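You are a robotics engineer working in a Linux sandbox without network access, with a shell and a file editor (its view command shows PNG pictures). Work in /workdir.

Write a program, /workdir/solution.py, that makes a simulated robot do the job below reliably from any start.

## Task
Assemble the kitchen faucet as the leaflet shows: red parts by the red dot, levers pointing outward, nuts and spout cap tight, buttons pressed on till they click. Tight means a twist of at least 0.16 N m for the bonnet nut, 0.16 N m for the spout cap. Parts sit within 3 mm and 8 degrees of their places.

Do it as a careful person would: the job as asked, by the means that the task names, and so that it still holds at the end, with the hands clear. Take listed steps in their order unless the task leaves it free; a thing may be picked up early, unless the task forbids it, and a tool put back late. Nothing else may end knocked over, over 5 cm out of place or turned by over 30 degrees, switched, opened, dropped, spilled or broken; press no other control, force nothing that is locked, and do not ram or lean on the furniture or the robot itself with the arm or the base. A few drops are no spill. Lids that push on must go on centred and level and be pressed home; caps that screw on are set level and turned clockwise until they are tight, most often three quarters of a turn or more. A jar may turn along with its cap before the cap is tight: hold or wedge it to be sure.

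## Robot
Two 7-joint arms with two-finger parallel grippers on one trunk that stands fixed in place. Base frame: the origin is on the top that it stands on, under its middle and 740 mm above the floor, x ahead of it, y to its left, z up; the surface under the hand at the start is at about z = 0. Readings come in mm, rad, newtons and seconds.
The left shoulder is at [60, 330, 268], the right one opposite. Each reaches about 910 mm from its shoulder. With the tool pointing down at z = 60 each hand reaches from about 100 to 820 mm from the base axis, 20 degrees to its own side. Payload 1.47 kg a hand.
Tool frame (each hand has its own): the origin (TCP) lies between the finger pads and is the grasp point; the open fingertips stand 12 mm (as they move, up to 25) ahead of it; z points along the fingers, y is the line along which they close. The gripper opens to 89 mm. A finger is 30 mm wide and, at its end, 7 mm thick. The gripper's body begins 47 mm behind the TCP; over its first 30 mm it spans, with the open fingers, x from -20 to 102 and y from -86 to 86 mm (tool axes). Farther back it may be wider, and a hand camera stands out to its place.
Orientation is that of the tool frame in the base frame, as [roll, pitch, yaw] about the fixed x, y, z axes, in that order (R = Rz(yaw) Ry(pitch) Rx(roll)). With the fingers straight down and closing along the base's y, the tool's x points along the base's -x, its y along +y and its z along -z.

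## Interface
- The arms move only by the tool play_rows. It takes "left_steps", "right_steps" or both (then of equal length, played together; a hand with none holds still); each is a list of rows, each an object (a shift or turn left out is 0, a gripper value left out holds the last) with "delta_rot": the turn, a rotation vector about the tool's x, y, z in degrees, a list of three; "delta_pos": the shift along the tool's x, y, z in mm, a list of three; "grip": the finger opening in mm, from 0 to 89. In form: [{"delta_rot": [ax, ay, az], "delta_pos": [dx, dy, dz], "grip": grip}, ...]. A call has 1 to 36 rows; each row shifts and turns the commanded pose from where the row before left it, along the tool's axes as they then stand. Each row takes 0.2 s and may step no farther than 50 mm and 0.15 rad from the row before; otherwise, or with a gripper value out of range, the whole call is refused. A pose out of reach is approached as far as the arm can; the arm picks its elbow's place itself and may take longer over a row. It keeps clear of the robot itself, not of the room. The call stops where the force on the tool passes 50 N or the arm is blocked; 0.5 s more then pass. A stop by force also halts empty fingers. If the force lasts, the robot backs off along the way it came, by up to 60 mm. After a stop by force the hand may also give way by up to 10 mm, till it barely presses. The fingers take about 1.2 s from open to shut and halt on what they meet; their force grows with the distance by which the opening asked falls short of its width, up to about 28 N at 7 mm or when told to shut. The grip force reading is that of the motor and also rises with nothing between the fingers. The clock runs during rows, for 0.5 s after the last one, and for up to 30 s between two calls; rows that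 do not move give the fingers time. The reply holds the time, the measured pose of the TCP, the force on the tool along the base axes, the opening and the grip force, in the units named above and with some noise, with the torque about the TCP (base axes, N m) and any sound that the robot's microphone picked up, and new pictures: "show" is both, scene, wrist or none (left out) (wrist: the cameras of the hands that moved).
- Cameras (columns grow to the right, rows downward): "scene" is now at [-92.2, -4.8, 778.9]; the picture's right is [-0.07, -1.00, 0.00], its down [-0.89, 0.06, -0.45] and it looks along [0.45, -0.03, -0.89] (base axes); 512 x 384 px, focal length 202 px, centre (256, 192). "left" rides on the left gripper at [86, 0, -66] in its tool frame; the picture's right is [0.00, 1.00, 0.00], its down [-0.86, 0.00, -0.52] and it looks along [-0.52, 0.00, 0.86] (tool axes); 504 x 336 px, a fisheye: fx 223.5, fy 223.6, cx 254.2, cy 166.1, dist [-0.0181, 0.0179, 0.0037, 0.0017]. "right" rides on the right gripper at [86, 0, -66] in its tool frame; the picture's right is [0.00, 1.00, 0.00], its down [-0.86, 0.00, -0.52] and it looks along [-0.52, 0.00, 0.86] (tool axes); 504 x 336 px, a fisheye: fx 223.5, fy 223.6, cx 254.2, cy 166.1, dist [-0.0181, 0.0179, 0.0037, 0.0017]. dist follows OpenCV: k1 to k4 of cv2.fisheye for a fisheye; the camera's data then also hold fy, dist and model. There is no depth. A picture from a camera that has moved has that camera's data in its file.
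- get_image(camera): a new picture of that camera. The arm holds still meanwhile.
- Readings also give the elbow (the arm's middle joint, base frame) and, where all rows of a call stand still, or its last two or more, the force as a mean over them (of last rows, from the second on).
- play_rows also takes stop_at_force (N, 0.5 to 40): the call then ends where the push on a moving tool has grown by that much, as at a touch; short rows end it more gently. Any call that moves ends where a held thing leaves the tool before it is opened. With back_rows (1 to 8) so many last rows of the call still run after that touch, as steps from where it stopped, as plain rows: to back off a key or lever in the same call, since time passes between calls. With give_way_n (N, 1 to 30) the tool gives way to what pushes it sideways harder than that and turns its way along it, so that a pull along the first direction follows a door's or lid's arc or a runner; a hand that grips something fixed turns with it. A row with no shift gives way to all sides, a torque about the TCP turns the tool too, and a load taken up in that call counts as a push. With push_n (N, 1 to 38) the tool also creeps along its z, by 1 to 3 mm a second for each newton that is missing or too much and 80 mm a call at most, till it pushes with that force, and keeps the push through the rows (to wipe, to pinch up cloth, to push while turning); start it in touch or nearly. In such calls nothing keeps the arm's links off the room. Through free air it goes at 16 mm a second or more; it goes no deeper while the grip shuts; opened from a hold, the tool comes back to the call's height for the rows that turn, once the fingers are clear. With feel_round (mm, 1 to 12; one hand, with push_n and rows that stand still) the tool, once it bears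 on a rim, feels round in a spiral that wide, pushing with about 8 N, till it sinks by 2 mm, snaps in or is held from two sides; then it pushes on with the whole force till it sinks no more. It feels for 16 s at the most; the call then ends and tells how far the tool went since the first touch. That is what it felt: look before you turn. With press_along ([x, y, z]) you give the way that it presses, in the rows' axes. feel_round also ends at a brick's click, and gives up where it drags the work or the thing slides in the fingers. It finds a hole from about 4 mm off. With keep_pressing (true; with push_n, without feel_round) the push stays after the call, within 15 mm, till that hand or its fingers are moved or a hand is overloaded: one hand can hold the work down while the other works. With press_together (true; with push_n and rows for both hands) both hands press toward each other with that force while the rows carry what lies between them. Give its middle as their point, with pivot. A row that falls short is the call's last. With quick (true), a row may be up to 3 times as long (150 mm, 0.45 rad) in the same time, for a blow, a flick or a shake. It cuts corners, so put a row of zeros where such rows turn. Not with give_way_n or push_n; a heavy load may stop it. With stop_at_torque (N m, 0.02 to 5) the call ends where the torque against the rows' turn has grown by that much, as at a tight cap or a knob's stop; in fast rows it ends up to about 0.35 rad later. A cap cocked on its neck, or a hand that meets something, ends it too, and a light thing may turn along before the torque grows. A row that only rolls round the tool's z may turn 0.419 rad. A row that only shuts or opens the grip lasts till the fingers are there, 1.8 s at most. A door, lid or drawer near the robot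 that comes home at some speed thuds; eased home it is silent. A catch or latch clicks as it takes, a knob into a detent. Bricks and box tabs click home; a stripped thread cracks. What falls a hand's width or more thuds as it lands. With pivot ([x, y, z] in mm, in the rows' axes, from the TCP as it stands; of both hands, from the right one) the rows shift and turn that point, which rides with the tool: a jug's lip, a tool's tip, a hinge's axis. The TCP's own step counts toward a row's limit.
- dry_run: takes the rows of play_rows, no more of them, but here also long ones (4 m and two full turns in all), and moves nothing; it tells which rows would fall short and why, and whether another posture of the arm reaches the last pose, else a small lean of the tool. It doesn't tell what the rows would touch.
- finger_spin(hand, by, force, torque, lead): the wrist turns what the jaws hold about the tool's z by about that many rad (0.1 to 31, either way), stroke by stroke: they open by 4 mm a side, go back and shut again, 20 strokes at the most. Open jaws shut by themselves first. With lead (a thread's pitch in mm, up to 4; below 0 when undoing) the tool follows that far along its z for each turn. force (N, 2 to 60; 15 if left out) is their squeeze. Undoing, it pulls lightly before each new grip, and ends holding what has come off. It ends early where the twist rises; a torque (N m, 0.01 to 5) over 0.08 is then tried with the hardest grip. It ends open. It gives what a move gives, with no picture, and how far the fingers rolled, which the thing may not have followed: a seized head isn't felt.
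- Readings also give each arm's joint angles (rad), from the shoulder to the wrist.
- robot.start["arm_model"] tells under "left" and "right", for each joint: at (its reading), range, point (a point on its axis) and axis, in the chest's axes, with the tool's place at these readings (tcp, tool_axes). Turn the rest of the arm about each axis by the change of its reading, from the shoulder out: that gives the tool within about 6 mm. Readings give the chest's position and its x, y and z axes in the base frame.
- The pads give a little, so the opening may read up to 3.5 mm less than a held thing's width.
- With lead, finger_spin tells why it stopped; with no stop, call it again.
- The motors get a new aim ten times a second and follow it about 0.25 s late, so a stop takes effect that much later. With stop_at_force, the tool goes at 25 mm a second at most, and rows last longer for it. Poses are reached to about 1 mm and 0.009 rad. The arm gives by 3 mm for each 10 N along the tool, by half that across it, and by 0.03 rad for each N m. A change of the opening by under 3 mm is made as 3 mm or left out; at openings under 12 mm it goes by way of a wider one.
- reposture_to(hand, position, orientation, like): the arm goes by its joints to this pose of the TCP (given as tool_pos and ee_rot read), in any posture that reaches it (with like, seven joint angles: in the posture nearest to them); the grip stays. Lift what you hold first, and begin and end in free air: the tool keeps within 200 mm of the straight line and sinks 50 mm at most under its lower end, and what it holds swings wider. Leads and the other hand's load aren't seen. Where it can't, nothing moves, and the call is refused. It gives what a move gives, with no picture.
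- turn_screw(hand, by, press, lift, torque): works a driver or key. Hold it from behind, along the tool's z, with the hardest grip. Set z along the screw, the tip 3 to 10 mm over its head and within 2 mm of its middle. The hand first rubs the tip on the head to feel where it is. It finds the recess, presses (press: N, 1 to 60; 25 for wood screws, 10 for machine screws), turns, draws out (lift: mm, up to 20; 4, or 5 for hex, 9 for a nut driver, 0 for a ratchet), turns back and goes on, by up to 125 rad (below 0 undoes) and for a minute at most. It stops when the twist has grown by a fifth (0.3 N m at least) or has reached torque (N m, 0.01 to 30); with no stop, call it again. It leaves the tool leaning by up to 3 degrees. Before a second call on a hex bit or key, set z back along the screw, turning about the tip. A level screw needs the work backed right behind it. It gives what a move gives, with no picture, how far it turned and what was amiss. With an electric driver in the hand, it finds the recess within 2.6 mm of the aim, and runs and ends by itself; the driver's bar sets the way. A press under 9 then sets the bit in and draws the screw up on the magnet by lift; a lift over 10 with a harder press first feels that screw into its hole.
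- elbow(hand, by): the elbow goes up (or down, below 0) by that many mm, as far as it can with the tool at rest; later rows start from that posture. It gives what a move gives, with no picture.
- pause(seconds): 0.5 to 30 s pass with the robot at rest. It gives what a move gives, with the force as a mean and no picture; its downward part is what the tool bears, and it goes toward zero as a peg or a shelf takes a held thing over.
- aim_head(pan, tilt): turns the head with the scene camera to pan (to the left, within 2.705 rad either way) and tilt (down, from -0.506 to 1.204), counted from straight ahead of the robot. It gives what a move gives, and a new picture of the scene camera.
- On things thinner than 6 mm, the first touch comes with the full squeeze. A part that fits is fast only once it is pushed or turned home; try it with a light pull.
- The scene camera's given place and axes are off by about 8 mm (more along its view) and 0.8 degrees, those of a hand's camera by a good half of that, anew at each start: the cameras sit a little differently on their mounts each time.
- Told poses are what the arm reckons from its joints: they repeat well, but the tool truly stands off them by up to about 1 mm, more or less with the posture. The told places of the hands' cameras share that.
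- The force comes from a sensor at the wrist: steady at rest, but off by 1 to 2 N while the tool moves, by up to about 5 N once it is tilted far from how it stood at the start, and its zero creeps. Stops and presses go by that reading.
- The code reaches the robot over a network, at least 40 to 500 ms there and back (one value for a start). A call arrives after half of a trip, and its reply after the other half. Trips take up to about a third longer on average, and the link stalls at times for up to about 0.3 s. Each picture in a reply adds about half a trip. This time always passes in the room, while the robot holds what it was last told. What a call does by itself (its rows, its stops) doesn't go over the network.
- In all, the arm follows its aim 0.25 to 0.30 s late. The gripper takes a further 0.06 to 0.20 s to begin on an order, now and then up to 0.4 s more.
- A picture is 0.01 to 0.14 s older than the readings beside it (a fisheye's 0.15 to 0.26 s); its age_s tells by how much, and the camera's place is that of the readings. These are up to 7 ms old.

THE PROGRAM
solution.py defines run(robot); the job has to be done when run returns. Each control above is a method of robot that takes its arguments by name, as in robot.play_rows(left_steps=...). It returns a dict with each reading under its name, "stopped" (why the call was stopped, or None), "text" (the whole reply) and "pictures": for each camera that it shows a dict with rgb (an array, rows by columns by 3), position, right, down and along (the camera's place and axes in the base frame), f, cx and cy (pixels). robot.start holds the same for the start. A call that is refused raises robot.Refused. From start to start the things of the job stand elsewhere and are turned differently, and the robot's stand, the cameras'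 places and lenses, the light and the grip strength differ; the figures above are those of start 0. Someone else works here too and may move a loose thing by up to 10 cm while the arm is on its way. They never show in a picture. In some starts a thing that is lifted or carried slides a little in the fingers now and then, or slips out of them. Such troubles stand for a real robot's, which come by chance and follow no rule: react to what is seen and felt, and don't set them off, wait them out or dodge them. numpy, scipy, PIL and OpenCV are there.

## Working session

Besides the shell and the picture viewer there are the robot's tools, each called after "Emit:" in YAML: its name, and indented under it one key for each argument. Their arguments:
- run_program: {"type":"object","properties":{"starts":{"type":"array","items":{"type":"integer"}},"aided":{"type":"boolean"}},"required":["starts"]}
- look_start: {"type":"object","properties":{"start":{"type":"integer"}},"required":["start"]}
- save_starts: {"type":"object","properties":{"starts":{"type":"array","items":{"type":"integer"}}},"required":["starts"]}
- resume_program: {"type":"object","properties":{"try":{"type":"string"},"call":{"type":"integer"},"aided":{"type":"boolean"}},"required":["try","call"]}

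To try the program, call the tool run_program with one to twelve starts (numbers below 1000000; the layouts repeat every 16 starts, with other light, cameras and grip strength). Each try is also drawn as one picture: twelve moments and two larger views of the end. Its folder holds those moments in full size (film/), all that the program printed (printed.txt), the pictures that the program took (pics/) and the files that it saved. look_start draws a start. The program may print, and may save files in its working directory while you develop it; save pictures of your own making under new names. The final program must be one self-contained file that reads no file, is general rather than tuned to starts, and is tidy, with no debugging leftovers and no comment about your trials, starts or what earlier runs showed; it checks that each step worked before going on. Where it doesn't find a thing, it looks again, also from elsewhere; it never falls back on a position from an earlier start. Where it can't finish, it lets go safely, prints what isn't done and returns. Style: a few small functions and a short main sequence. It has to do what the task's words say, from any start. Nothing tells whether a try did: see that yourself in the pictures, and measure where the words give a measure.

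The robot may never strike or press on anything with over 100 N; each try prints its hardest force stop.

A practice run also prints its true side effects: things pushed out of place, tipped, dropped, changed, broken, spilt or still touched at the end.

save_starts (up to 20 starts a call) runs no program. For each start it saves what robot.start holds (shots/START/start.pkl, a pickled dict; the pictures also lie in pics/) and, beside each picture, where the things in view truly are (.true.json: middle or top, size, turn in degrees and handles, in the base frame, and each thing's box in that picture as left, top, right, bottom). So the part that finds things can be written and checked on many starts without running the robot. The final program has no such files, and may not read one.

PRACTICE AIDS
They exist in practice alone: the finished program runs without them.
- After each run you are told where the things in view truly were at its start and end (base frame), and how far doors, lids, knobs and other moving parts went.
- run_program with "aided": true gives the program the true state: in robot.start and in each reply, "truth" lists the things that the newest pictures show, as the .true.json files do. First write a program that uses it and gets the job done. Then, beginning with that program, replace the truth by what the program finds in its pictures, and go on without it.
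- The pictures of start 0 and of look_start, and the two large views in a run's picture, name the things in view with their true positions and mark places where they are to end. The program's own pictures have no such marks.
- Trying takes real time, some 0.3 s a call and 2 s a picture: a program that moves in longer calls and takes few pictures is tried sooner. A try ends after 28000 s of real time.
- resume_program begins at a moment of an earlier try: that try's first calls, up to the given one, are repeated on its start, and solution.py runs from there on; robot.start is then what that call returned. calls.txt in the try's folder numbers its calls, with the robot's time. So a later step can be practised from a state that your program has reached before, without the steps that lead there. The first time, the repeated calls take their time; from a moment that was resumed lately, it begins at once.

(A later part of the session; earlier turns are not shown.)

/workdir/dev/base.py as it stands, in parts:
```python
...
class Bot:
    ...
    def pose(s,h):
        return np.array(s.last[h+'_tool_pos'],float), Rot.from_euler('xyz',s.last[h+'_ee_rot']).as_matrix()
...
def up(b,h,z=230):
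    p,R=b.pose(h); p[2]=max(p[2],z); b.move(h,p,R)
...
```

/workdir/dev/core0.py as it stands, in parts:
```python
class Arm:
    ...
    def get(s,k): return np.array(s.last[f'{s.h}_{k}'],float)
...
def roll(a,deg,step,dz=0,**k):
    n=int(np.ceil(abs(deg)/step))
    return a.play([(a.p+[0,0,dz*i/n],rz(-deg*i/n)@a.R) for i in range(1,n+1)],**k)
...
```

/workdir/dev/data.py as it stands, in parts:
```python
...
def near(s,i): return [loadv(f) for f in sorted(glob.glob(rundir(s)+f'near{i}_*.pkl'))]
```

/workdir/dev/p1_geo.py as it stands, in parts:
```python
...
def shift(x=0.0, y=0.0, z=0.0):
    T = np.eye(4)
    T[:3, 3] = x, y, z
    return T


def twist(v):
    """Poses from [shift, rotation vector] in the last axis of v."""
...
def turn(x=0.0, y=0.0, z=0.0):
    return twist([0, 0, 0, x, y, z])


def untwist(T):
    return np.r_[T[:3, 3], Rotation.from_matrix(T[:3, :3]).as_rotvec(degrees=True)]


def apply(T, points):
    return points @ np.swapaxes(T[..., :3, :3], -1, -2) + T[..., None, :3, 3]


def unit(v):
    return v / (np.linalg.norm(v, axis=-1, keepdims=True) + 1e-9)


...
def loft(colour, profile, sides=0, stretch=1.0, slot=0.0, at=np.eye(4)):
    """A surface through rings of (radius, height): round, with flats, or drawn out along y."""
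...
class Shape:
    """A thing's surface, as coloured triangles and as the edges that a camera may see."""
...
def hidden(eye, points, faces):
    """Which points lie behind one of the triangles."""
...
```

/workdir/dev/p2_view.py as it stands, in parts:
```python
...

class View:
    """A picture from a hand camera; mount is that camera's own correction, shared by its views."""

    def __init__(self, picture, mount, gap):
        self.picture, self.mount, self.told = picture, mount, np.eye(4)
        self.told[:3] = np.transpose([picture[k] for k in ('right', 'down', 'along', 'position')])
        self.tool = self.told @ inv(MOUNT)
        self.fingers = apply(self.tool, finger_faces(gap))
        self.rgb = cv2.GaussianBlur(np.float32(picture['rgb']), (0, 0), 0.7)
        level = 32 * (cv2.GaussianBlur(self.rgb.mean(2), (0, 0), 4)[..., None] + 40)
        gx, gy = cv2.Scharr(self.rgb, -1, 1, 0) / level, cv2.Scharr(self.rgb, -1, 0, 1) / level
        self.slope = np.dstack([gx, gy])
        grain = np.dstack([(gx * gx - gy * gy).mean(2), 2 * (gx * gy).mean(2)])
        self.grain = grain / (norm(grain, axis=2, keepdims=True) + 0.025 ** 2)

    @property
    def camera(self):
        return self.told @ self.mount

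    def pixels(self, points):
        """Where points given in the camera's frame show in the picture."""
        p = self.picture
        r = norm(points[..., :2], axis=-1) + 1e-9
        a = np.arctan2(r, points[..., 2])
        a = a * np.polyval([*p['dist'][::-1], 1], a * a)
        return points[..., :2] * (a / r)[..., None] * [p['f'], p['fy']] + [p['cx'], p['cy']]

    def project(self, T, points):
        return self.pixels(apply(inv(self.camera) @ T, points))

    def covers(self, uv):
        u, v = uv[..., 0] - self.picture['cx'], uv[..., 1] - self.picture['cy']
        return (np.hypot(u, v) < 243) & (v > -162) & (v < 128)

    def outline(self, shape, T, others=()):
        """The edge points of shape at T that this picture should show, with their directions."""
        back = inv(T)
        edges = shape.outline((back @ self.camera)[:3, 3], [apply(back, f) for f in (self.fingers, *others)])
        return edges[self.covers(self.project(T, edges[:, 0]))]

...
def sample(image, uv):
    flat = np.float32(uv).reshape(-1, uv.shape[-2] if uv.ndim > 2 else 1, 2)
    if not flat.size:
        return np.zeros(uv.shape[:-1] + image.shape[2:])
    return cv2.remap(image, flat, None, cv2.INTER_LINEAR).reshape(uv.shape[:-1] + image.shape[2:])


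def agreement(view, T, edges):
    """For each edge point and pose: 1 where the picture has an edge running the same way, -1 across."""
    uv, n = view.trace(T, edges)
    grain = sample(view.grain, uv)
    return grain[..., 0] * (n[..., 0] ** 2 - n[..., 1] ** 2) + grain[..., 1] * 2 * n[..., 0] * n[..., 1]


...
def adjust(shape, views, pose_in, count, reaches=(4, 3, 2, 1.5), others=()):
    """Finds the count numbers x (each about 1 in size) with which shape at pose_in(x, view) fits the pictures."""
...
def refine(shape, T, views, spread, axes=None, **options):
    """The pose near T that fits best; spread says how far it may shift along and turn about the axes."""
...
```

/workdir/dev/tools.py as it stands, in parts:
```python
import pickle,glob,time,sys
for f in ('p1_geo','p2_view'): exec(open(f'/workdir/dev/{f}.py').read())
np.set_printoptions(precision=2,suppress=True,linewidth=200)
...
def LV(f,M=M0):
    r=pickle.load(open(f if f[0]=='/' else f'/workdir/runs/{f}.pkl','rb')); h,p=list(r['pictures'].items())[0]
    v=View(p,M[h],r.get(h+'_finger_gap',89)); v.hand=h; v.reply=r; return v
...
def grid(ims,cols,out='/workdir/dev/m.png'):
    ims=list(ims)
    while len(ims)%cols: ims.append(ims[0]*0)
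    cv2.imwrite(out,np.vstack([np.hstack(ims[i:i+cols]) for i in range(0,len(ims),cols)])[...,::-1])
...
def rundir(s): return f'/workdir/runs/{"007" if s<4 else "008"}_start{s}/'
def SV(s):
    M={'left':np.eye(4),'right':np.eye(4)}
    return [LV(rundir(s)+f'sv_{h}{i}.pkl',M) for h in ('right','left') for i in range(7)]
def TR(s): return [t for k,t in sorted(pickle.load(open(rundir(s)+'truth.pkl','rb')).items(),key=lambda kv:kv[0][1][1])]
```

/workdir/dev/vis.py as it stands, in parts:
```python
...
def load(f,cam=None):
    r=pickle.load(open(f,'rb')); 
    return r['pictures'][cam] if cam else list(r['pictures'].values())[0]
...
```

View /workdir/dev/m.png

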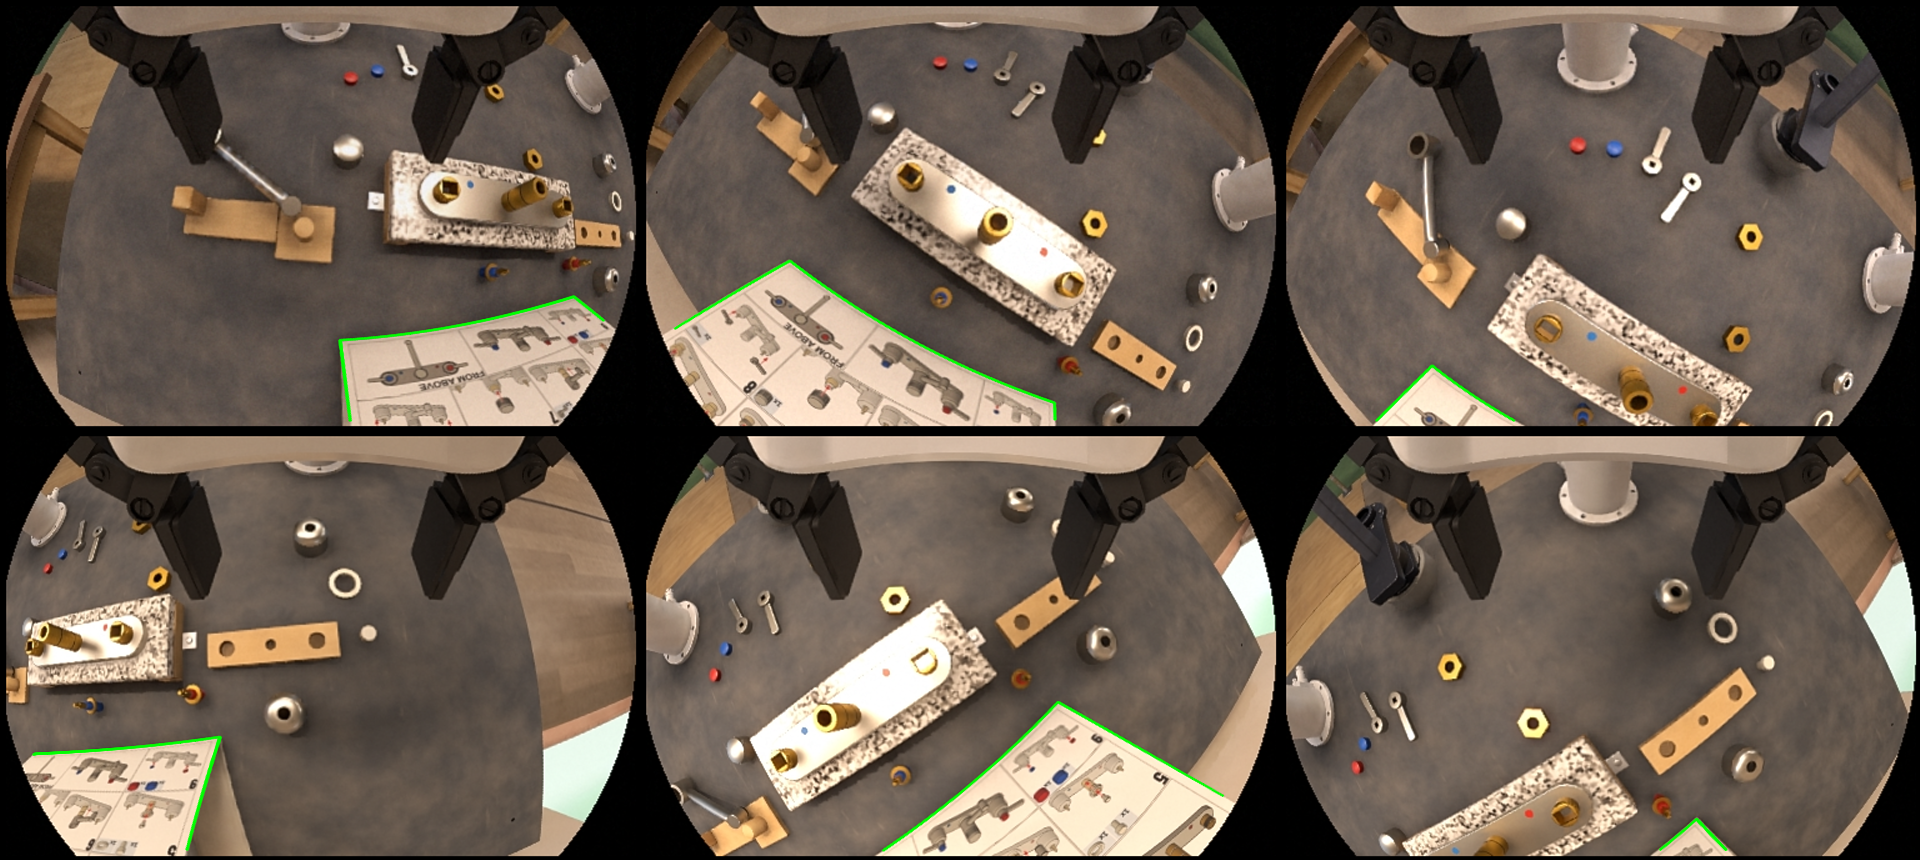

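```bash
cd /workdir/dev; cat > p3_things.py <<'E'
# ---------------------------------------------------------------- the things of the job

SOCKET_Y = 102.0


def patch(colour, radius, z, **form):
    """A flat mark, or the mouth of a hole, on a level face."""
    return loft(colour, [(radius, z), (radius, z + 0.02), (0, z + 0.02)], **form)


def pillar(colour, radius, z0, z1, **form):
    """A rod that grows out of another face."""
    return loft(colour, [(radius + 0.3, z0), (radius, z0), (radius, z1), (0, z1)], **form)


def sleeve(colour, inner, outer, z0, z1):
    return loft(colour, [(inner, z0 + 1), (inner, z0), (outer, z0), (outer, z1), (inner, z1), (inner, z0 + 1)])


def cartridge(colour):
    return Shape(loft(colour, [(0, 0), (6.2, 0), (7.5, 2.5), (7.5, 21)], sides=4, stretch=1.24),
                 rod('brass', 12.1, 21, 23.7), pillar(colour, 6.9, 23.7, 36),
                 rod('brass', 3.9, 36, 51, sides=4), rod('brass', 2.6, 51, 60))


def button(colour):
    return Shape(loft(colour, [(0, 0), (10.5, 0), (10.5, 11.3), (6, 12.5), (0, 13)]))


def valve_seat(side, colour):
    at = shift(0, side * SOCKET_Y)
    return (pillar('brass', 13.4, 62.3, 83.6, at=at), patch('', 7.85, 83.6, sides=4, stretch=1.27, at=at),
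            patch(colour, 4.6, 62.3, at=shift(-16, side * 61.2)))


FAUCET = Shape(box('', -55, 55, -160, 160, 30, 46.4), box('', -52, 52, -157, 157, 0, 30),
               loft('', [(28, 47.5), (27.7, 47.5), (27.7, 61.3), (26.7, 62.3), (0, 62.3)], slot=102.4),
               loft('brass', [(13.65, 62.3), (13.35, 62.3), (13.35, 125.8), (7.7, 125.8), (7.7, 70), (0, 70)]),
               *valve_seat(1, 'red'), *valve_seat(-1, 'blue'), spacing=3)
RACK = Shape(box('brass', -22, 22, -85, 85, 0, 15.8), patch('', 6.4, 15.8),
             *(patch('', 10.5, 15.8, at=shift(0, y)) for y in (-58, 58)), spacing=4)
STAND = Shape(box('brass', -35, 35, -35, 35, 0, 10.5), box('brass', -35, 15, -165, -35, 0, 10.5),
              pillar('brass', 11.3, 10.5, 47.3), box('brass', -35, -9, -161, -136, 10.5, 60), spacing=4)
LEAFLET = Shape(box('white', 0, 0.5, -210, 210, 0, 297, at=shift(z=3.5) @ turn(y=30)), spacing=8)

CARTRIDGE = {colour: cartridge(colour) for colour in ('red', 'blue')}
BUTTON = {colour: button(colour) for colour in ('red', 'blue')}
NUT = Shape(rod('brass', 17.05, 0, 15.1, sides=6), patch('', 8.1, 15.1), patch('', 13.5, 0, at=turn(x=180)))
BELL = Shape(loft('', [(23, 30), (24.5, 0), (25.7, 0), (24.6, 20), (23.7, 33), (18, 38), (15, 39.9), (7.5, 39.9),
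                       (7.5, 36), (0, 36)]))
DIVERTER = Shape(loft('white', [(0, 0), (4.6, 0), (6.05, 2.5), (6.05, 18), (9.5, 18), (9.5, 27), (0, 27)]))
RING = Shape(sleeve('white', 14.85, 21.7, 0, 9.1))
SPOUT = Shape(sleeve('', 13.85, 20.2, 0, 41.2), loft('', [(8.9, 19), (8.9, 155)], at=shift(z=8.5) @ turn(y=64.8)),
              rod('', 11.85, 51.3, 84.2, at=shift(150)), rod('', 8.9, 48.9, 51.3, at=shift(150)), spacing=3)
CAP = Shape(loft('', [(0, 0), (20, 0), (19.3, 29.3), (12, 31.2), (0, 32)]))
LEVER = Shape(rod('', 12.8, 0, 15.6), patch('', 4.1, 15.6, sides=4), box('', 11, 65, -5.8, 5.8, 4.5, 11.5))
E
cat > p4_find.py <<'E'
# ---------------------------------------------------------------- finding things


class Overhead:
    """The edges of many pictures, laid onto level planes over a patch of the table."""
    CELL, RISE, LEVELS, RAYS = 2.0, 4.0, 33, 200

    def __init__(self, views, low, high, blind=()):
        self.low, size = np.array(low), np.int32((np.subtract(high, low)) / self.CELL)
        total = np.zeros((self.LEVELS, size[1], size[0], 3), np.float32)
        rays = np.dstack([*np.meshgrid(*[np.arange(-300, 301) / self.RAYS] * 2), -np.ones((601, 601))])
        for view in views:
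            eye = view.camera[:3, 3]
            uv = view.project(shift(*eye), rays)
            weight = view.covers(uv) * (sample(view.mask(blind), uv) == 0) / norm(rays, axis=2) ** 3
            layer = np.float32(np.dstack([grain_of(slope_of(sample(view.rgb, uv))), np.ones((601, 601))]) * weight[..., None])
            for level, plane in enumerate(total):
                zoom = self.RAYS / max(eye[2] - level * self.RISE, 30)
                warp = np.c_[np.eye(2) * zoom * self.CELL, (self.low - eye[:2]) * zoom + 300]
                plane += cv2.warpAffine(layer, warp, size, flags=cv2.INTER_LINEAR | cv2.WARP_INVERSE_MAP)
        self.grain = np.ascontiguousarray(np.moveaxis(total[..., :2] / (total[..., 2:] + 0.15), 3, 1))

    def match(self, shape, rest, count=120):
        """How well shape, turned as in rest, fits at each cell."""
        edges = shape.outline(inv(rest)[:3] @ [20, 30, 3000, 1])
        point, along = apply(rest, edges[:, 0]), edges[:, 1] @ rest[:3, :3].T
        keep = np.flatnonzero((abs(along[:, 2]) < 0.9) & (point[:, 2] < self.RISE * (self.LEVELS - 1)))
        keep = keep[::len(keep) // count + 1]
        score = np.zeros(self.grain.shape[2:], np.float32)
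        rows, columns = score.shape
        cells = np.int32(np.round(point[keep] / [self.CELL, self.CELL, self.RISE]))
        for (i, j, level), angle in zip(cells, 2 * np.arctan2(along[keep, 1], along[keep, 0])):
            a, b = self.grain[max(level, 0), :, max(j, 0):rows + j, max(i, 0):columns + i]
            score[max(-j, 0):rows - j, max(-i, 0):columns - i] -= cv2.addWeighted(a, np.cos(angle), b, np.sin(angle), 0)
        return score / len(keep)

    def peaks(self, shape, rests, count):
        """The best few places for shape, as (score, pose)."""
        best, which = np.zeros(self.grain.shape[2:], np.float32), np.zeros(self.grain.shape[2:], int)
        for index, rest in enumerate(rests):
            score = self.match(shape, rest)
            which[score > best] = index
            best = np.maximum(best, score)
        cells = np.argwhere((best == cv2.dilate(best, np.ones((13, 13)))) & (best > 0.05))
        cells = sorted(map(tuple, cells), key=lambda cell: -best[cell])[:count]
        return [(best[c], shift(*self.low + np.multiply(c[::-1], self.CELL)) @ rests[which[c]]) for c in cells]
E
python - <<'E'
s=open('p2_view.py').read()
old=s[s.index("        level = 32 * (cv2"):s.index("    @property")]
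s=s.replace(old,"""        self.slope = slope_of(self.rgb)
        self.grain = grain_of(self.slope)

""")
s=s.replace('''class View:''','''def slope_of(rgb):
    """The change of each colour along the columns and rows, as a share of the brightness around."""
    level = 32 * (cv2.GaussianBlur(rgb.mean(2), (0, 0), 4)[..., None] + 40)
    return np.dstack([cv2.Scharr(rgb, -1, 1, 0), cv2.Scharr(rgb, -1, 0, 1)]) / level


def grain_of(slope):
    """The edges' normals as vectors at twice their angle: near 1 long on an edge, near 0 elsewhere."""
    gx, gy = slope[..., :3], slope[..., 3:]
    grain = np.dstack([(gx * gx - gy * gy).mean(2), 2 * (gx * gy).mean(2)])
    return grain / (norm(grain, axis=2, keepdims=True) + 0.025 ** 2)


class View:''')
s=s.replace('''    def outline(self, shape, T, others=()):''','''    def mask(self, others=()):
        """The pixels that the fingers or the other triangles take up."""
        mask = np.zeros(self.rgb.shape[:2], np.uint8)
        faces = apply(inv(self.camera), np.concatenate([self.fingers, *others]))
        faces = faces[(faces[..., 2] > 0).any(1)]
        rims = faces[:, :, None] + (np.roll(faces, -1, 1) - faces)[:, :, None] * np.arange(6)[:, None] / 6
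        for rim in np.int32(np.round(self.pixels(rims.reshape(-1, 18, 3)))):
            cv2.fillPoly(mask, [rim], 255)
        return cv2.dilate(mask, np.ones((5, 5)))

    def outline(self, shape, T, others=()):''')
open('p2_view.py','w').write(s)
s=open('tools.py').read()
s=s.replace("('p1_geo','p2_view')","('p1_geo','p2_view','p3_things','p4_find')")
open('tools.py','w').write(s)
E
cat > t6.py <<'E'
from tools import *
def yaws(a,b,st,rest=np.eye(4)): return [turn(z=y)@rest for y in np.arange(a,b,st)]
for s in map(int,sys.argv[1:]):
    V=SV(s); t=time.time()
    O=Overhead(V,(-20,-700),(720,700)); print('start',s,'overhead',time.time()-t)
    for n,S in dict(faucet=FAUCET,rack=RACK,stand=STAND,leaflet=LEAFLET).items():
        t=time.time(); P=O.peaks(S,yaws(-20,21,2),3); print(n,[(round(float(a),2),np.round(untwist(T)[[0,1,5]]).tolist()) for a,T in P],round(time.time()-t,1))
E
python t6.py 0 4 13
```

```text
start 0 overhead 2.4650540351867676
faucet [(0.54, [400.0, -50.0, 0.0]), (0.28, [400.0, -74.0, 0.0]), (0.27, [400.0, -26.0, 0.0])] 0.5
rack [(0.8, [420.0, 240.0, 0.0]), (0.38, [420.0, 302.0, 0.0]), (0.34, [420.0, 202.0, 0.0])] 0.3
stand [(0.49, [448.0, -310.0, 2.0]), (0.31, [426.0, 360.0, 2.0]), (0.29, [430.0, 292.0, 2.0])] 0.3
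leaflet [(0.66, [558.0, -46.0, 6.0]), (0.43, [570.0, -154.0, 6.0]), (0.42, [564.0, -112.0, 6.0])] 0.3
start 4 overhead 2.0643277168273926
faucet [(0.4, [404.0, 50.0, 0.0]), (0.21, [404.0, 76.0, 0.0]), (0.15, [432.0, 12.0, -2.0])] 0.4
rack [(0.81, [422.0, 342.0, 0.0]), (0.34, [422.0, 304.0, 0.0]), (0.33, [422.0, 396.0, 0.0])] 0.3
stand [(0.39, [444.0, -210.0, 2.0]), (0.29, [432.0, 394.0, 2.0]), (0.29, [440.0, 462.0, -4.0])] 0.3
leaflet [(0.57, [512.0, 188.0, -12.0]), (0.4, [488.0, 82.0, -12.0]), (0.39, [528.0, 266.0, -12.0])] 0.3
start 13 overhead 2.149570941925049
faucet [(0.34, [306.0, -108.0, 0.0]), (0.21, [306.0, -138.0, 0.0]), (0.2, [306.0, -62.0, 2.0])] 0.5
rack [(0.73, [322.0, 190.0, 0.0]), (0.35, [322.0, 246.0, 0.0]), (0.34, [326.0, 132.0, 4.0])] 0.3
stand [(0.33, [352.0, -372.0, -2.0]), (0.29, [334.0, 312.0, -2.0]), (0.27, [328.0, 270.0, 2.0])] 0.3
leaflet [(0.46, [698.0, 314.0, 0.0]), (0.46, [698.0, 380.0, 0.0]), (0.44, [698.0, 294.0, 0.0])] 0.3
```

```bash
cd /workdir/dev; cat >> p4_find.py <<'E'


def nearest_views(views, point, count):
    """The closest views in which the fingers leave the point free."""
    free = [v for v in views if v.covers(v.project(shift(*point), np.zeros((1, 3))))[0]
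            and not hidden(v.camera[:3, 3], point[None], v.fingers)[0]]
    return sorted(free, key=lambda v: norm(v.camera[:3, 3] - point))[:count]


def merit(shape, T, views, others=()):
    """How well the outline of shape at T shows in the views: 1 at best, about 0 by chance."""
    marks = np.concatenate([[]] + [agreement(v, T, v.outline(shape, T, others)).ravel() for v in views])
    return marks.sum() / (len(marks) + 10)


def colours_seen(shape, T, views, others=()):
    """For each of the shape's colours: the picture's colours on those faces, relative to the picture's grey."""
    middle = shape.faces.mean(1)
    normal = unit(np.cross(shape.faces[:, 1] - shape.faces[:, 0], shape.faces[:, 2] - shape.faces[:, 0]))
    seen = {}
    for view in views:
        eye = (inv(T) @ view.camera)[:3, 3]
        uv, size = view.project(T, middle), shape.area * (normal * unit(eye - middle)).sum(1)
        cover = np.concatenate([shape.faces] + [apply(inv(T), f) for f in (view.fingers, *others)])
        size *= (size > 0) * view.covers(uv) * ~hidden(eye, middle + 0.2 * normal, cover)
        rgb = sample(view.rgb, uv) / view.grey
        for colour in set(shape.colours):
            seen.setdefault(colour, []).append(np.c_[rgb, size][shape.colours == colour])
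    return {colour: np.concatenate(rows) for colour, rows in seen.items()}


def calibrate(views, faucet):
    """Corrects the views' camera mounts by the faucet's looks; returns the faucet's pose."""
    mounts = list({id(view.mount): view.mount for view in views}.values())

    def correction(x, mount):
        index = 3 + 6 * [m is mount for m in mounts].index(True)
        return twist(x[index:index + 6] * [3, 3, 3, 0.5, 0.5, 0.5])

    def placed(x):
        return faucet @ shift(*3 * x[:2]) @ turn(z=x[2])

    def pose_in(x, view):
        return view.camera @ inv(view.camera @ correction(x, view.mount)) @ placed(x)

    x = adjust(FAUCET, views, pose_in, 3 + 6 * len(mounts), reaches=(5, 4, 3, 2, 1.5))
    for mount in mounts:
        mount[:] = mount @ correction(x, mount)
    return placed(x)
E
python - <<'E'
s=open('p2_view.py').read()
s=s.replace("""        self.grain = grain_of(self.slope)
""","""        self.grain = grain_of(self.slope)
        self.grey = np.median(self.rgb[20:230, 100:400], (0, 1)) + 5
""")
open('p2_view.py','w').write(s)
E
cat > t7.py <<'E'
from tools import *
def yaws(a,b,st,rest=np.eye(4)): return [turn(z=y)@rest for y in np.arange(a,b,st)]
out={}
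for s in map(int,sys.argv[1:]):
    V=SV(s); t=time.time()
    O=Overhead(V,(100,-500),(720,500))
    F=O.peaks(FAUCET,yaws(-90,90,3),1)[0][1]
    W=[v for v in V if len(v.outline(FAUCET,F))>150]
    F=calibrate(W,F); print(s,len(W),untwist(F),untwist(V[0].mount),untwist(V[-1].mount),round(merit(FAUCET,F,W),2),round(time.time()-t,1))
    out[s]=(F,V[0].mount,V[-1].mount)
    pickle.dump(out[s],open(f'cal{s}.pkl','wb'))
E
export OMP_NUM_THREADS=1; (python t7.py 0 1 2 3 4 5 6 7 > o1.txt & python t7.py 8 9 10 11 12 13 14 15 > o2.txt; wait); cat o1.txt o2.txt
```

```text
0 13 [399.76 -50.4    0.     0.     0.    -0.13] [ 1.72  0.64 -2.7  -0.04 -0.22  0.37] [ 0.75  1.37 -3.67  0.01 -0.23  0.11] 0.71 4.9
1 13 [400.63 -50.72   0.     0.     0.     0.04] [ 4.17 -2.63  1.65  0.08  0.11  0.53] [ 4.22  3.34  4.91 -0.06 -0.25 -0.1 ] 0.69 5.0
2 13 [ 399.7  -151.52    0.      0.      0.     -0.15] [ 0.92 -0.98  2.21  0.05  0.47  0.46] [ 5.22  2.43  0.27 -0.15 -0.45  0.25] 0.7 4.1
3 13 [398.98 -50.6    0.     0.     0.    -0.23] [ 0.4   4.07 -0.87  0.18 -0.18 -0.02] [ 0.43 -2.02  6.37  0.4  -0.56  0.2 ] 0.7 4.4
4 13 [400.72  48.54   0.     0.     0.    -0.05] [ 2.3  -3.54  4.21  0.29  0.1   0.11] [ 4.62  1.64  0.32 -0.09 -0.32  0.2 ] 0.72 4.8
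5 14 [400.48  -0.27   0.     0.     0.    -0.  ] [ 0.37  1.76 -8.72  0.72  0.02 -0.15] [ 4.7  -3.97  5.05 -0.1  -0.27 -0.48] 0.71 4.4
6 13 [400.03 -49.08   0.     0.     0.     0.04] [-4.28  4.59 -1.55 -0.13  0.26 -0.04] [-1.32  2.11 -1.34  0.42 -0.41 -0.33] 0.72 5.0
7 13 [ 400.02 -151.18    0.      0.      0.     -0.1 ] [ 2.11  3.81 -7.66  0.6  -0.28 -0.03] [ 0.67 -2.45 11.38 -0.12 -0.21 -0.46] 0.72 4.7
8 13 [ 399.59 -150.03    0.      0.      0.     -0.08] [-0.05 -0.62  3.32  0.35 -0.45 -0.09] [ -0.3   -2.18 -10.55   0.15  -0.18   0.57] 0.7 5.7
9 13 [ 401.47 -150.32    0.      0.      0.     -0.12] [-1.17 -0.05 -0.78  0.12 -0.01 -0.05] [ 0.58  1.97  0.05 -0.11 -0.09 -0.2 ] 0.7 4.0
10 13 [400.08 -49.99   0.     0.     0.    -0.07] [ 0.29  4.42 -6.37  0.23 -0.3  -0.  ] [ 8.2   2.42 -4.59  0.33  0.51  0.21] 0.71 4.6
11 13 [400.58 -50.17   0.     0.     0.    -0.15] [4.88 2.15 4.18 0.04 0.   0.5 ] [ 2.93  4.27  2.39  0.1  -0.77  0.4 ] 0.71 4.1
12 13 [ 350.21 -200.86    0.      0.      0.     -0.26] [ 0.54  1.25  5.03 -0.4  -0.28 -0.03] [ 4.19  4.26 -0.16  0.34  0.09 -0.08] 0.72 4.0
13 10 [ 300.03 -101.09    0.      0.      0.     -0.1 ] [-7.65  1.84  3.44 -0.21 -0.22  0.42] [ 3.26 -0.47  2.98 -0.08 -0.12 -0.19] 0.7 4.2
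14 14 [400.03  -0.01   0.     0.     0.    -0.16] [ 0.96 -2.91  1.93  0.44  0.32  0.21] [-2.78 -1.42 -5.06 -0.48  0.16  0.09] 0.67 4.7
15 13 [ 399.3  -150.26    0.      0.      0.     -0.09] [ 5.79 -0.22  0.27  0.79 -0.03 -0.42] [ 4.26 -0.91 -1.13  0.31  0.24  0.24] 0.73 4.6
```

```bash
cd /workdir/dev; cat >> tools.py <<'E'
def CV(s):
    F,a,b=pickle.load(open(f'/workdir/dev/cal{s}.pkl','rb')); M={'right':a,'left':b}
    return F,[LV(rundir(s)+f'sv_{h}{i}.pkl',M) for h in ('right','left') for i in range(7)],M
E
cat > t8.py <<'E'
from tools import *
def yaws(a,b,st,rest=np.eye(4)): return [turn(z=y)@rest for y in np.arange(a,b,st)]
K={'cartridge':(CARTRIDGE['red'],yaws(0,180,45),30),'button':(BUTTON['red'],yaws(0,1,1),6),'nut':(NUT,yaws(0,60,10),8),'bell':(BELL,yaws(0,1,1),20),'diverter':(DIVERTER,yaws(0,1,1),14),'ring':(RING,yaws(0,1,1),5),'cap':(CAP,yaws(0,1,1),16),'lever':(LEVER,yaws(0,360,5),8)}
for s in map(int,sys.argv[1:]):
    F,V,M=CV(s); t=time.time(); tr=TR(s)
    occ=[apply(F,FAUCET.faces)]
    O=Overhead(V,(-20,-700),(720,700),occ); line=f'== {s}'
    P={}
    for n,S in dict(rack=RACK,stand=STAND,leaflet=LEAFLET).items():
        C=[]
        for a,T in O.peaks(S,yaws(-20,21,2),3):
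            W=nearest_views(V,T[:3,3],5); T=refine(S,T,W,[3,3,0,0,0,2],others=occ); C.append((merit(S,T,W,occ),a,T))
        C.sort(key=lambda c:-c[0]); P[n]=apply(C[0][2],S.faces)
        line+=f' {n} {C[0][0]:.2f}/{C[1][0]:.2f} {np.round(untwist((inv(F) if n!="leaflet" else np.eye(4))@C[0][2])[[0,1,5]],1)}'
    print(line)
    occ+=[P['leaflet']]
    O=Overhead(V,(-20,-700),(720,700),occ); occ+=[P['rack'],P['stand']]
    for n,(S,R,h) in K.items():
        line=f'{n:9s}'
        for a,T in O.peaks(S,R,5):
            W=nearest_views(V,T[:3,3]+[0,0,h],4); T=refine(S,T,W,[2,2,0,0,0,4*(len(R)>1)],others=occ,reaches=(2,1.5)); m=merit(S,T,W,occ)
            c=(T@[26.5*(n=='lever'),0,h,1])[:3]; near=min(tr,key=lambda t:norm(t['centre'][:2]-c[:2])); d=norm(near['centre'][:2]-c[:2])
            line+=f' | {a:.2f} {m:.2f} '+(f'OK {d:.1f}' if n in near['name'] and d<8 else near['name'].split()[-1] if d<30 else f'({c[0]:.0f},{c[1]:.0f})')
        print(line)
    print(time.time()-t)
E
export OMP_NUM_THREADS=1; (python t8.py 0 1 9 > o1.txt & python t8.py 10 13 14 > o2.txt; wait); cat o1.txt o2.txt
```

```text
== 0 rack 0.90/0.43 [ 20.1 290.4   0.1] stand 0.66/0.29 [  50.5 -260.1   -0. ] leaflet 0.94/0.59 [558.3 -47.3   6.8]
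cartridge | 0.40 0.53 OK 0.5 | 0.40 0.24 diverter | 0.37 0.42 OK 0.8 | 0.37 0.22 nut | 0.30 0.17 handle
button    | 0.79 0.81 OK 0.8 | 0.78 0.82 OK 0.2 | 0.70 0.57 nut | 0.65 0.48 nut | 0.63 0.00 (420,298)
nut       | 0.83 0.77 OK 0.8 | 0.81 0.74 OK 0.4 | 0.51 0.47 ring | 0.41 0.00 (420,240) | 0.38 0.00 (420,182)
bell      | 0.49 0.65 OK 0.9 | 0.49 0.67 OK 0.4 | 0.41 0.31 nut | 0.41 0.29 ring | 0.31 0.27 nut
diverter  | 0.72 0.79 OK 0.1 | 0.59 0.50 nut | 0.50 0.66 nut | 0.49 0.52 (419,298) | 0.49 0.52 (175,-161)
ring      | 0.87 0.90 OK 0.7 | 0.61 0.60 nut | 0.58 0.59 nut | 0.35 0.33 button | 0.32 0.67 (420,304)
cap       | 0.58 0.58 nut | 0.57 0.56 ring | 0.55 0.74 OK 0.4 | 0.51 0.60 nut | 0.36 0.42 cover
lever     | 0.71 0.72 OK 0.8 | 0.69 0.74 OK 0.1 | 0.43 0.24 (436,193) | 0.40 0.40 OK 3.3 | 0.39 0.20 (436,287)
10.321210384368896
== 1 rack 0.86/0.42 [ 20.3 290.4  -0. ] stand 0.72/0.24 [  50.2 -260.7   -0.2] leaflet 0.91/0.54 [508.3  -8.7   9.6]
cartridge | 0.50 0.53 OK 0.6 | 0.39 0.21 diverter | 0.38 0.22 nut | 0.33 0.29 cover | 0.33 0.43 OK 0.5
button    | 0.83 0.82 OK 0.9 | 0.81 0.83 OK 0.8 | 0.63 0.60 handle | 0.58 0.00 (420,298) | 0.57 0.54 nut
nut       | 0.79 0.72 OK 0.9 | 0.78 0.73 OK 1.0 | 0.51 0.46 ring | 0.39 0.21 button | 0.38 0.26 handle
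bell      | 0.55 0.70 OK 0.3 | 0.48 0.64 OK 0.4 | 0.38 0.26 ring | 0.30 0.29 nut | 0.29 0.30 cap
diverter  | 0.72 0.75 OK 0.3 | 0.54 0.45 nut | 0.50 0.61 cartridge | 0.49 0.55 nut | 0.45 0.57 (420,181)
ring      | 0.85 0.90 OK 0.8 | 0.56 0.59 nut | 0.56 0.54 nut | 0.37 0.44 cover | 0.34 0.34 button
cap       | 0.57 0.58 ring | 0.54 0.67 OK 1.2 | 0.49 0.54 nut | 0.48 0.60 cover | 0.44 0.55 nut
lever     | 0.68 0.74 OK 0.9 | 0.46 0.49 OK 2.6 | 0.40 0.22 (436,193) | 0.39 0.35 spout | 0.39 0.29 spout
10.285963773727417
== 9 rack 0.91/0.42 [ 19.7 290.5   0.1] stand 0.61/0.28 [  49.9 -260.5   -0. ] leaflet 0.89/0.51 [ 493.5 -124.     0.8]
cartridge | 0.44 0.48 OK 0.8 | 0.38 0.16 diverter | 0.37 0.19 handle | 0.33 0.16 nut | 0.32 0.19 nut
button    | 0.79 0.86 OK 0.8 | 0.78 0.81 OK 1.5 | 0.64 0.61 nut | 0.62 0.00 (422,82) | 0.61 0.59 handle
nut       | 0.86 0.73 OK 1.8 | 0.78 0.71 OK 0.9 | 0.52 0.48 ring | 0.42 0.00 (422,140) | 0.41 0.00 (422,198)
bell      | 0.47 0.70 OK 1.6 | 0.43 0.32 ring | 0.41 0.70 OK 1.4 | 0.33 0.35 nut | 0.30 0.18 nut
diverter  | 0.73 0.83 OK 1.5 | 0.58 0.41 handle | 0.51 0.38 nut | 0.50 0.50 nut | 0.48 0.68 (421,82)
ring      | 0.83 0.93 OK 1.6 | 0.62 0.64 nut | 0.61 0.65 nut | 0.38 0.37 button | 0.36 0.35 button
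cap       | 0.59 0.73 OK 1.8 | 0.56 0.55 ring | 0.50 0.58 nut | 0.48 0.51 nut | 0.37 0.45 cover
lever     | 0.70 0.73 OK 1.4 | 0.70 0.70 OK 0.8 | 0.44 0.41 OK 3.5 | 0.42 0.42 OK 4.0 | 0.41 0.44 (439,94)
9.758925199508667
== 10 rack 0.89/0.49 [ 20.3 290.5   0. ] stand 0.70/0.27 [  50.2 -259.7    0. ] leaflet 0.95/0.50 [ 542.8 -114.5   -0.6]
cartridge | 0.45 0.52 OK 0.8 | 0.41 0.25 diverter | 0.33 0.36 OK 0.6 | 0.31 0.15 nut | 0.30 0.17 handle
button    | 0.79 0.82 OK 0.8 | 0.77 0.79 OK 0.2 | 0.65 0.61 nut | 0.65 0.54 nut | 0.64 0.00 (420,298)
nut       | 0.81 0.74 OK 1.0 | 0.81 0.76 OK 0.5 | 0.49 0.47 ring | 0.43 0.00 (420,240) | 0.43 0.00 (420,298)
bell      | 0.42 0.72 OK 0.1 | 0.42 0.71 OK 0.9 | 0.41 0.24 ring | 0.33 0.27 nut | 0.32 0.27 nut
diverter  | 0.69 0.79 OK 0.6 | 0.53 0.59 cartridge | 0.52 0.53 nut | 0.51 0.53 (420,299) | 0.50 0.52 nut
ring      | 0.85 0.91 OK 1.0 | 0.62 0.62 nut | 0.62 0.63 nut | 0.33 0.62 (420,302) | 0.31 0.27 button
cap       | 0.56 0.71 OK 0.5 | 0.53 0.53 nut | 0.52 0.50 ring | 0.51 0.52 nut | 0.33 0.42 cover
lever     | 0.69 0.76 OK 0.2 | 0.43 0.49 OK 0.1 | 0.42 0.41 (437,194) | 0.39 0.31 (478,-311) | 0.39 0.23 (437,287)
10.526697635650635
== 13 rack 0.89/0.41 [ 19.8 289.9   0. ] stand 0.53/0.23 [  50.4 -260.6   -0. ] leaflet 0.94/0.69 [ 456.8 -146.2    4.8]
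cartridge | 0.42 0.21 diverter | 0.40 0.48 OK 1.5 | 0.39 0.21 nut | 0.33 0.44 OK 1.1 | 0.29 0.17 nut
button    | 0.79 0.80 OK 0.7 | 0.78 0.81 OK 1.8 | 0.63 0.00 (320,132) | 0.63 0.00 (320,248) | 0.61 0.57 ring
nut       | 0.78 0.70 OK 0.4 | 0.76 0.71 OK 0.5 | 0.56 0.50 ring | 0.42 0.00 (320,188) | 0.41 0.00 (320,246)
bell      | 0.50 0.67 OK 1.3 | 0.43 0.28 ring | 0.42 0.61 OK 1.2 | 0.34 0.26 nut | 0.29 0.18 nut
diverter  | 0.78 0.89 OK 0.8 | 0.48 0.43 nut | 0.48 0.41 nut | 0.47 0.66 (319,130) | 0.45 0.54 (321,245)
ring      | 0.85 0.93 OK 0.7 | 0.60 0.60 nut | 0.54 0.51 nut | 0.33 0.64 (320,252) | 0.32 0.31 button
cap       | 0.59 0.65 ring | 0.54 0.68 OK 1.5 | 0.44 0.42 nut | 0.43 0.56 nut | 0.39 0.55 cover
lever     | 0.70 0.71 OK 0.9 | 0.66 0.74 OK 1.5 | 0.44 0.31 (337,143) | 0.41 0.27 (336,236) | 0.40 0.34 (359,-488)
10.15862226486206
== 14 rack 0.83/0.31 [ 20.1 290.6   0.1] stand 0.58/0.26 [  50.1 -259.9   -0.1] leaflet 0.93/0.53 [521.3 -22.    4.3]
cartridge | 0.41 0.28 diverter | 0.35 0.36 cover | 0.33 0.34 OK 2.4 | 0.33 0.28 handle | 0.31 0.33 OK 1.6
button    | 0.75 0.82 OK 1.0 | 0.71 0.75 OK 0.9 | 0.59 0.61 handle | 0.58 0.00 (422,350) | 0.54 0.54 nut
nut       | 0.72 0.69 OK 1.4 | 0.72 0.66 OK 1.3 | 0.50 0.41 ring | 0.38 0.37 cap | 0.38 0.36 button
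bell      | 0.54 0.59 OK 0.9 | 0.42 0.29 ring | 0.40 0.56 OK 1.1 | 0.28 0.31 cap | 0.26 0.16 (423,364)
diverter  | 0.71 0.80 OK 1.0 | 0.48 0.53 handle | 0.46 0.63 cartridge | 0.42 0.39 cap | 0.42 0.48 (418,349)
ring      | 0.84 0.86 OK 1.2 | 0.55 0.53 nut | 0.55 0.52 nut | 0.35 0.66 (420,354) | 0.35 0.35 button
cap       | 0.52 0.70 OK 0.7 | 0.48 0.39 ring | 0.47 0.57 cover | 0.41 0.50 nut | 0.41 0.51 nut
lever     | 0.68 0.74 OK 1.4 | 0.60 0.71 OK 1.0 | 0.41 0.35 (437,243) | 0.39 0.23 (391,261) | 0.38 0.24 (437,338)
9.892860174179077
```

```bash
cd /workdir/dev; cat > t9.py <<'E'
from tools import *
import collections
D=collections.defaultdict(list)
for s in range(16):
    F,V,M=CV(s); occ=[apply(F,FAUCET.faces)]
    for t in TR(s):
        n=t['name']; col='red' if 'hot' in n else 'blue'
        S={'cartridge':CARTRIDGE[col],'button':BUTTON[col],'nut':NUT,'diverter':DIVERTER,'ring':RING,'cover':BELL,'cap':CAP,'handle':LEVER}.get(n.split()[-1])
        if S is None or t['tilt']>5: continue
        T=shift(*t['centre'][:2])@turn(z=t['yaw']+(90 if 'cart' in n else 0))@shift(-26.5*(S is LEVER))
        W=nearest_views(V,np.array(t['centre']),4); T=refine(S,T,W,[2,2,0,0,0,0],others=occ,reaches=(2,1.5))
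        for c,r in colours_seen(S,T,W,occ).items(): r=r[r[:,3]>0]; r[:,3]/=r[:,3].sum()+1e-9; D[n,c].append(r)
pickle.dump(dict(D),open('col.pkl','wb'))
E
python t9.py; cat > t10.py <<'E'
from tools import *
D=pickle.load(open('col.pkl','rb'))
ims=[]
for k in sorted(D):
    im=np.zeros((300,300,3),np.uint8)+40; cv2.line(im,(100,0),(100,300),(90,90,90)); cv2.line(im,(0,200),(300,200),(90,90,90))
    r=np.concatenate(D[k]); idx=np.random.choice(len(r),3000,p=r[:,3]/r[:,3].sum()); r=r[idx]
    L=np.log(r[:,:3]+.15); a=L[:,0]-L[:,1]; b=L[:,1]-L[:,2]
    for x,y,c in zip(a,b,r[:,:3]): cv2.circle(im,(int(100+x*130),int(200-y*130)),1,tuple(map(float,np.clip(c*90,0,255))),-1)
    cv2.putText(im,f'{k[0]} {k[1]} '+str(np.percentile(r[:,:3].min(1),[10,50]).round(1)),(3,14),0,0.4,(255,255,0),1); ims.append(im)
grid(ims,5)
E
python t10.py
```

```text
(no output)
```

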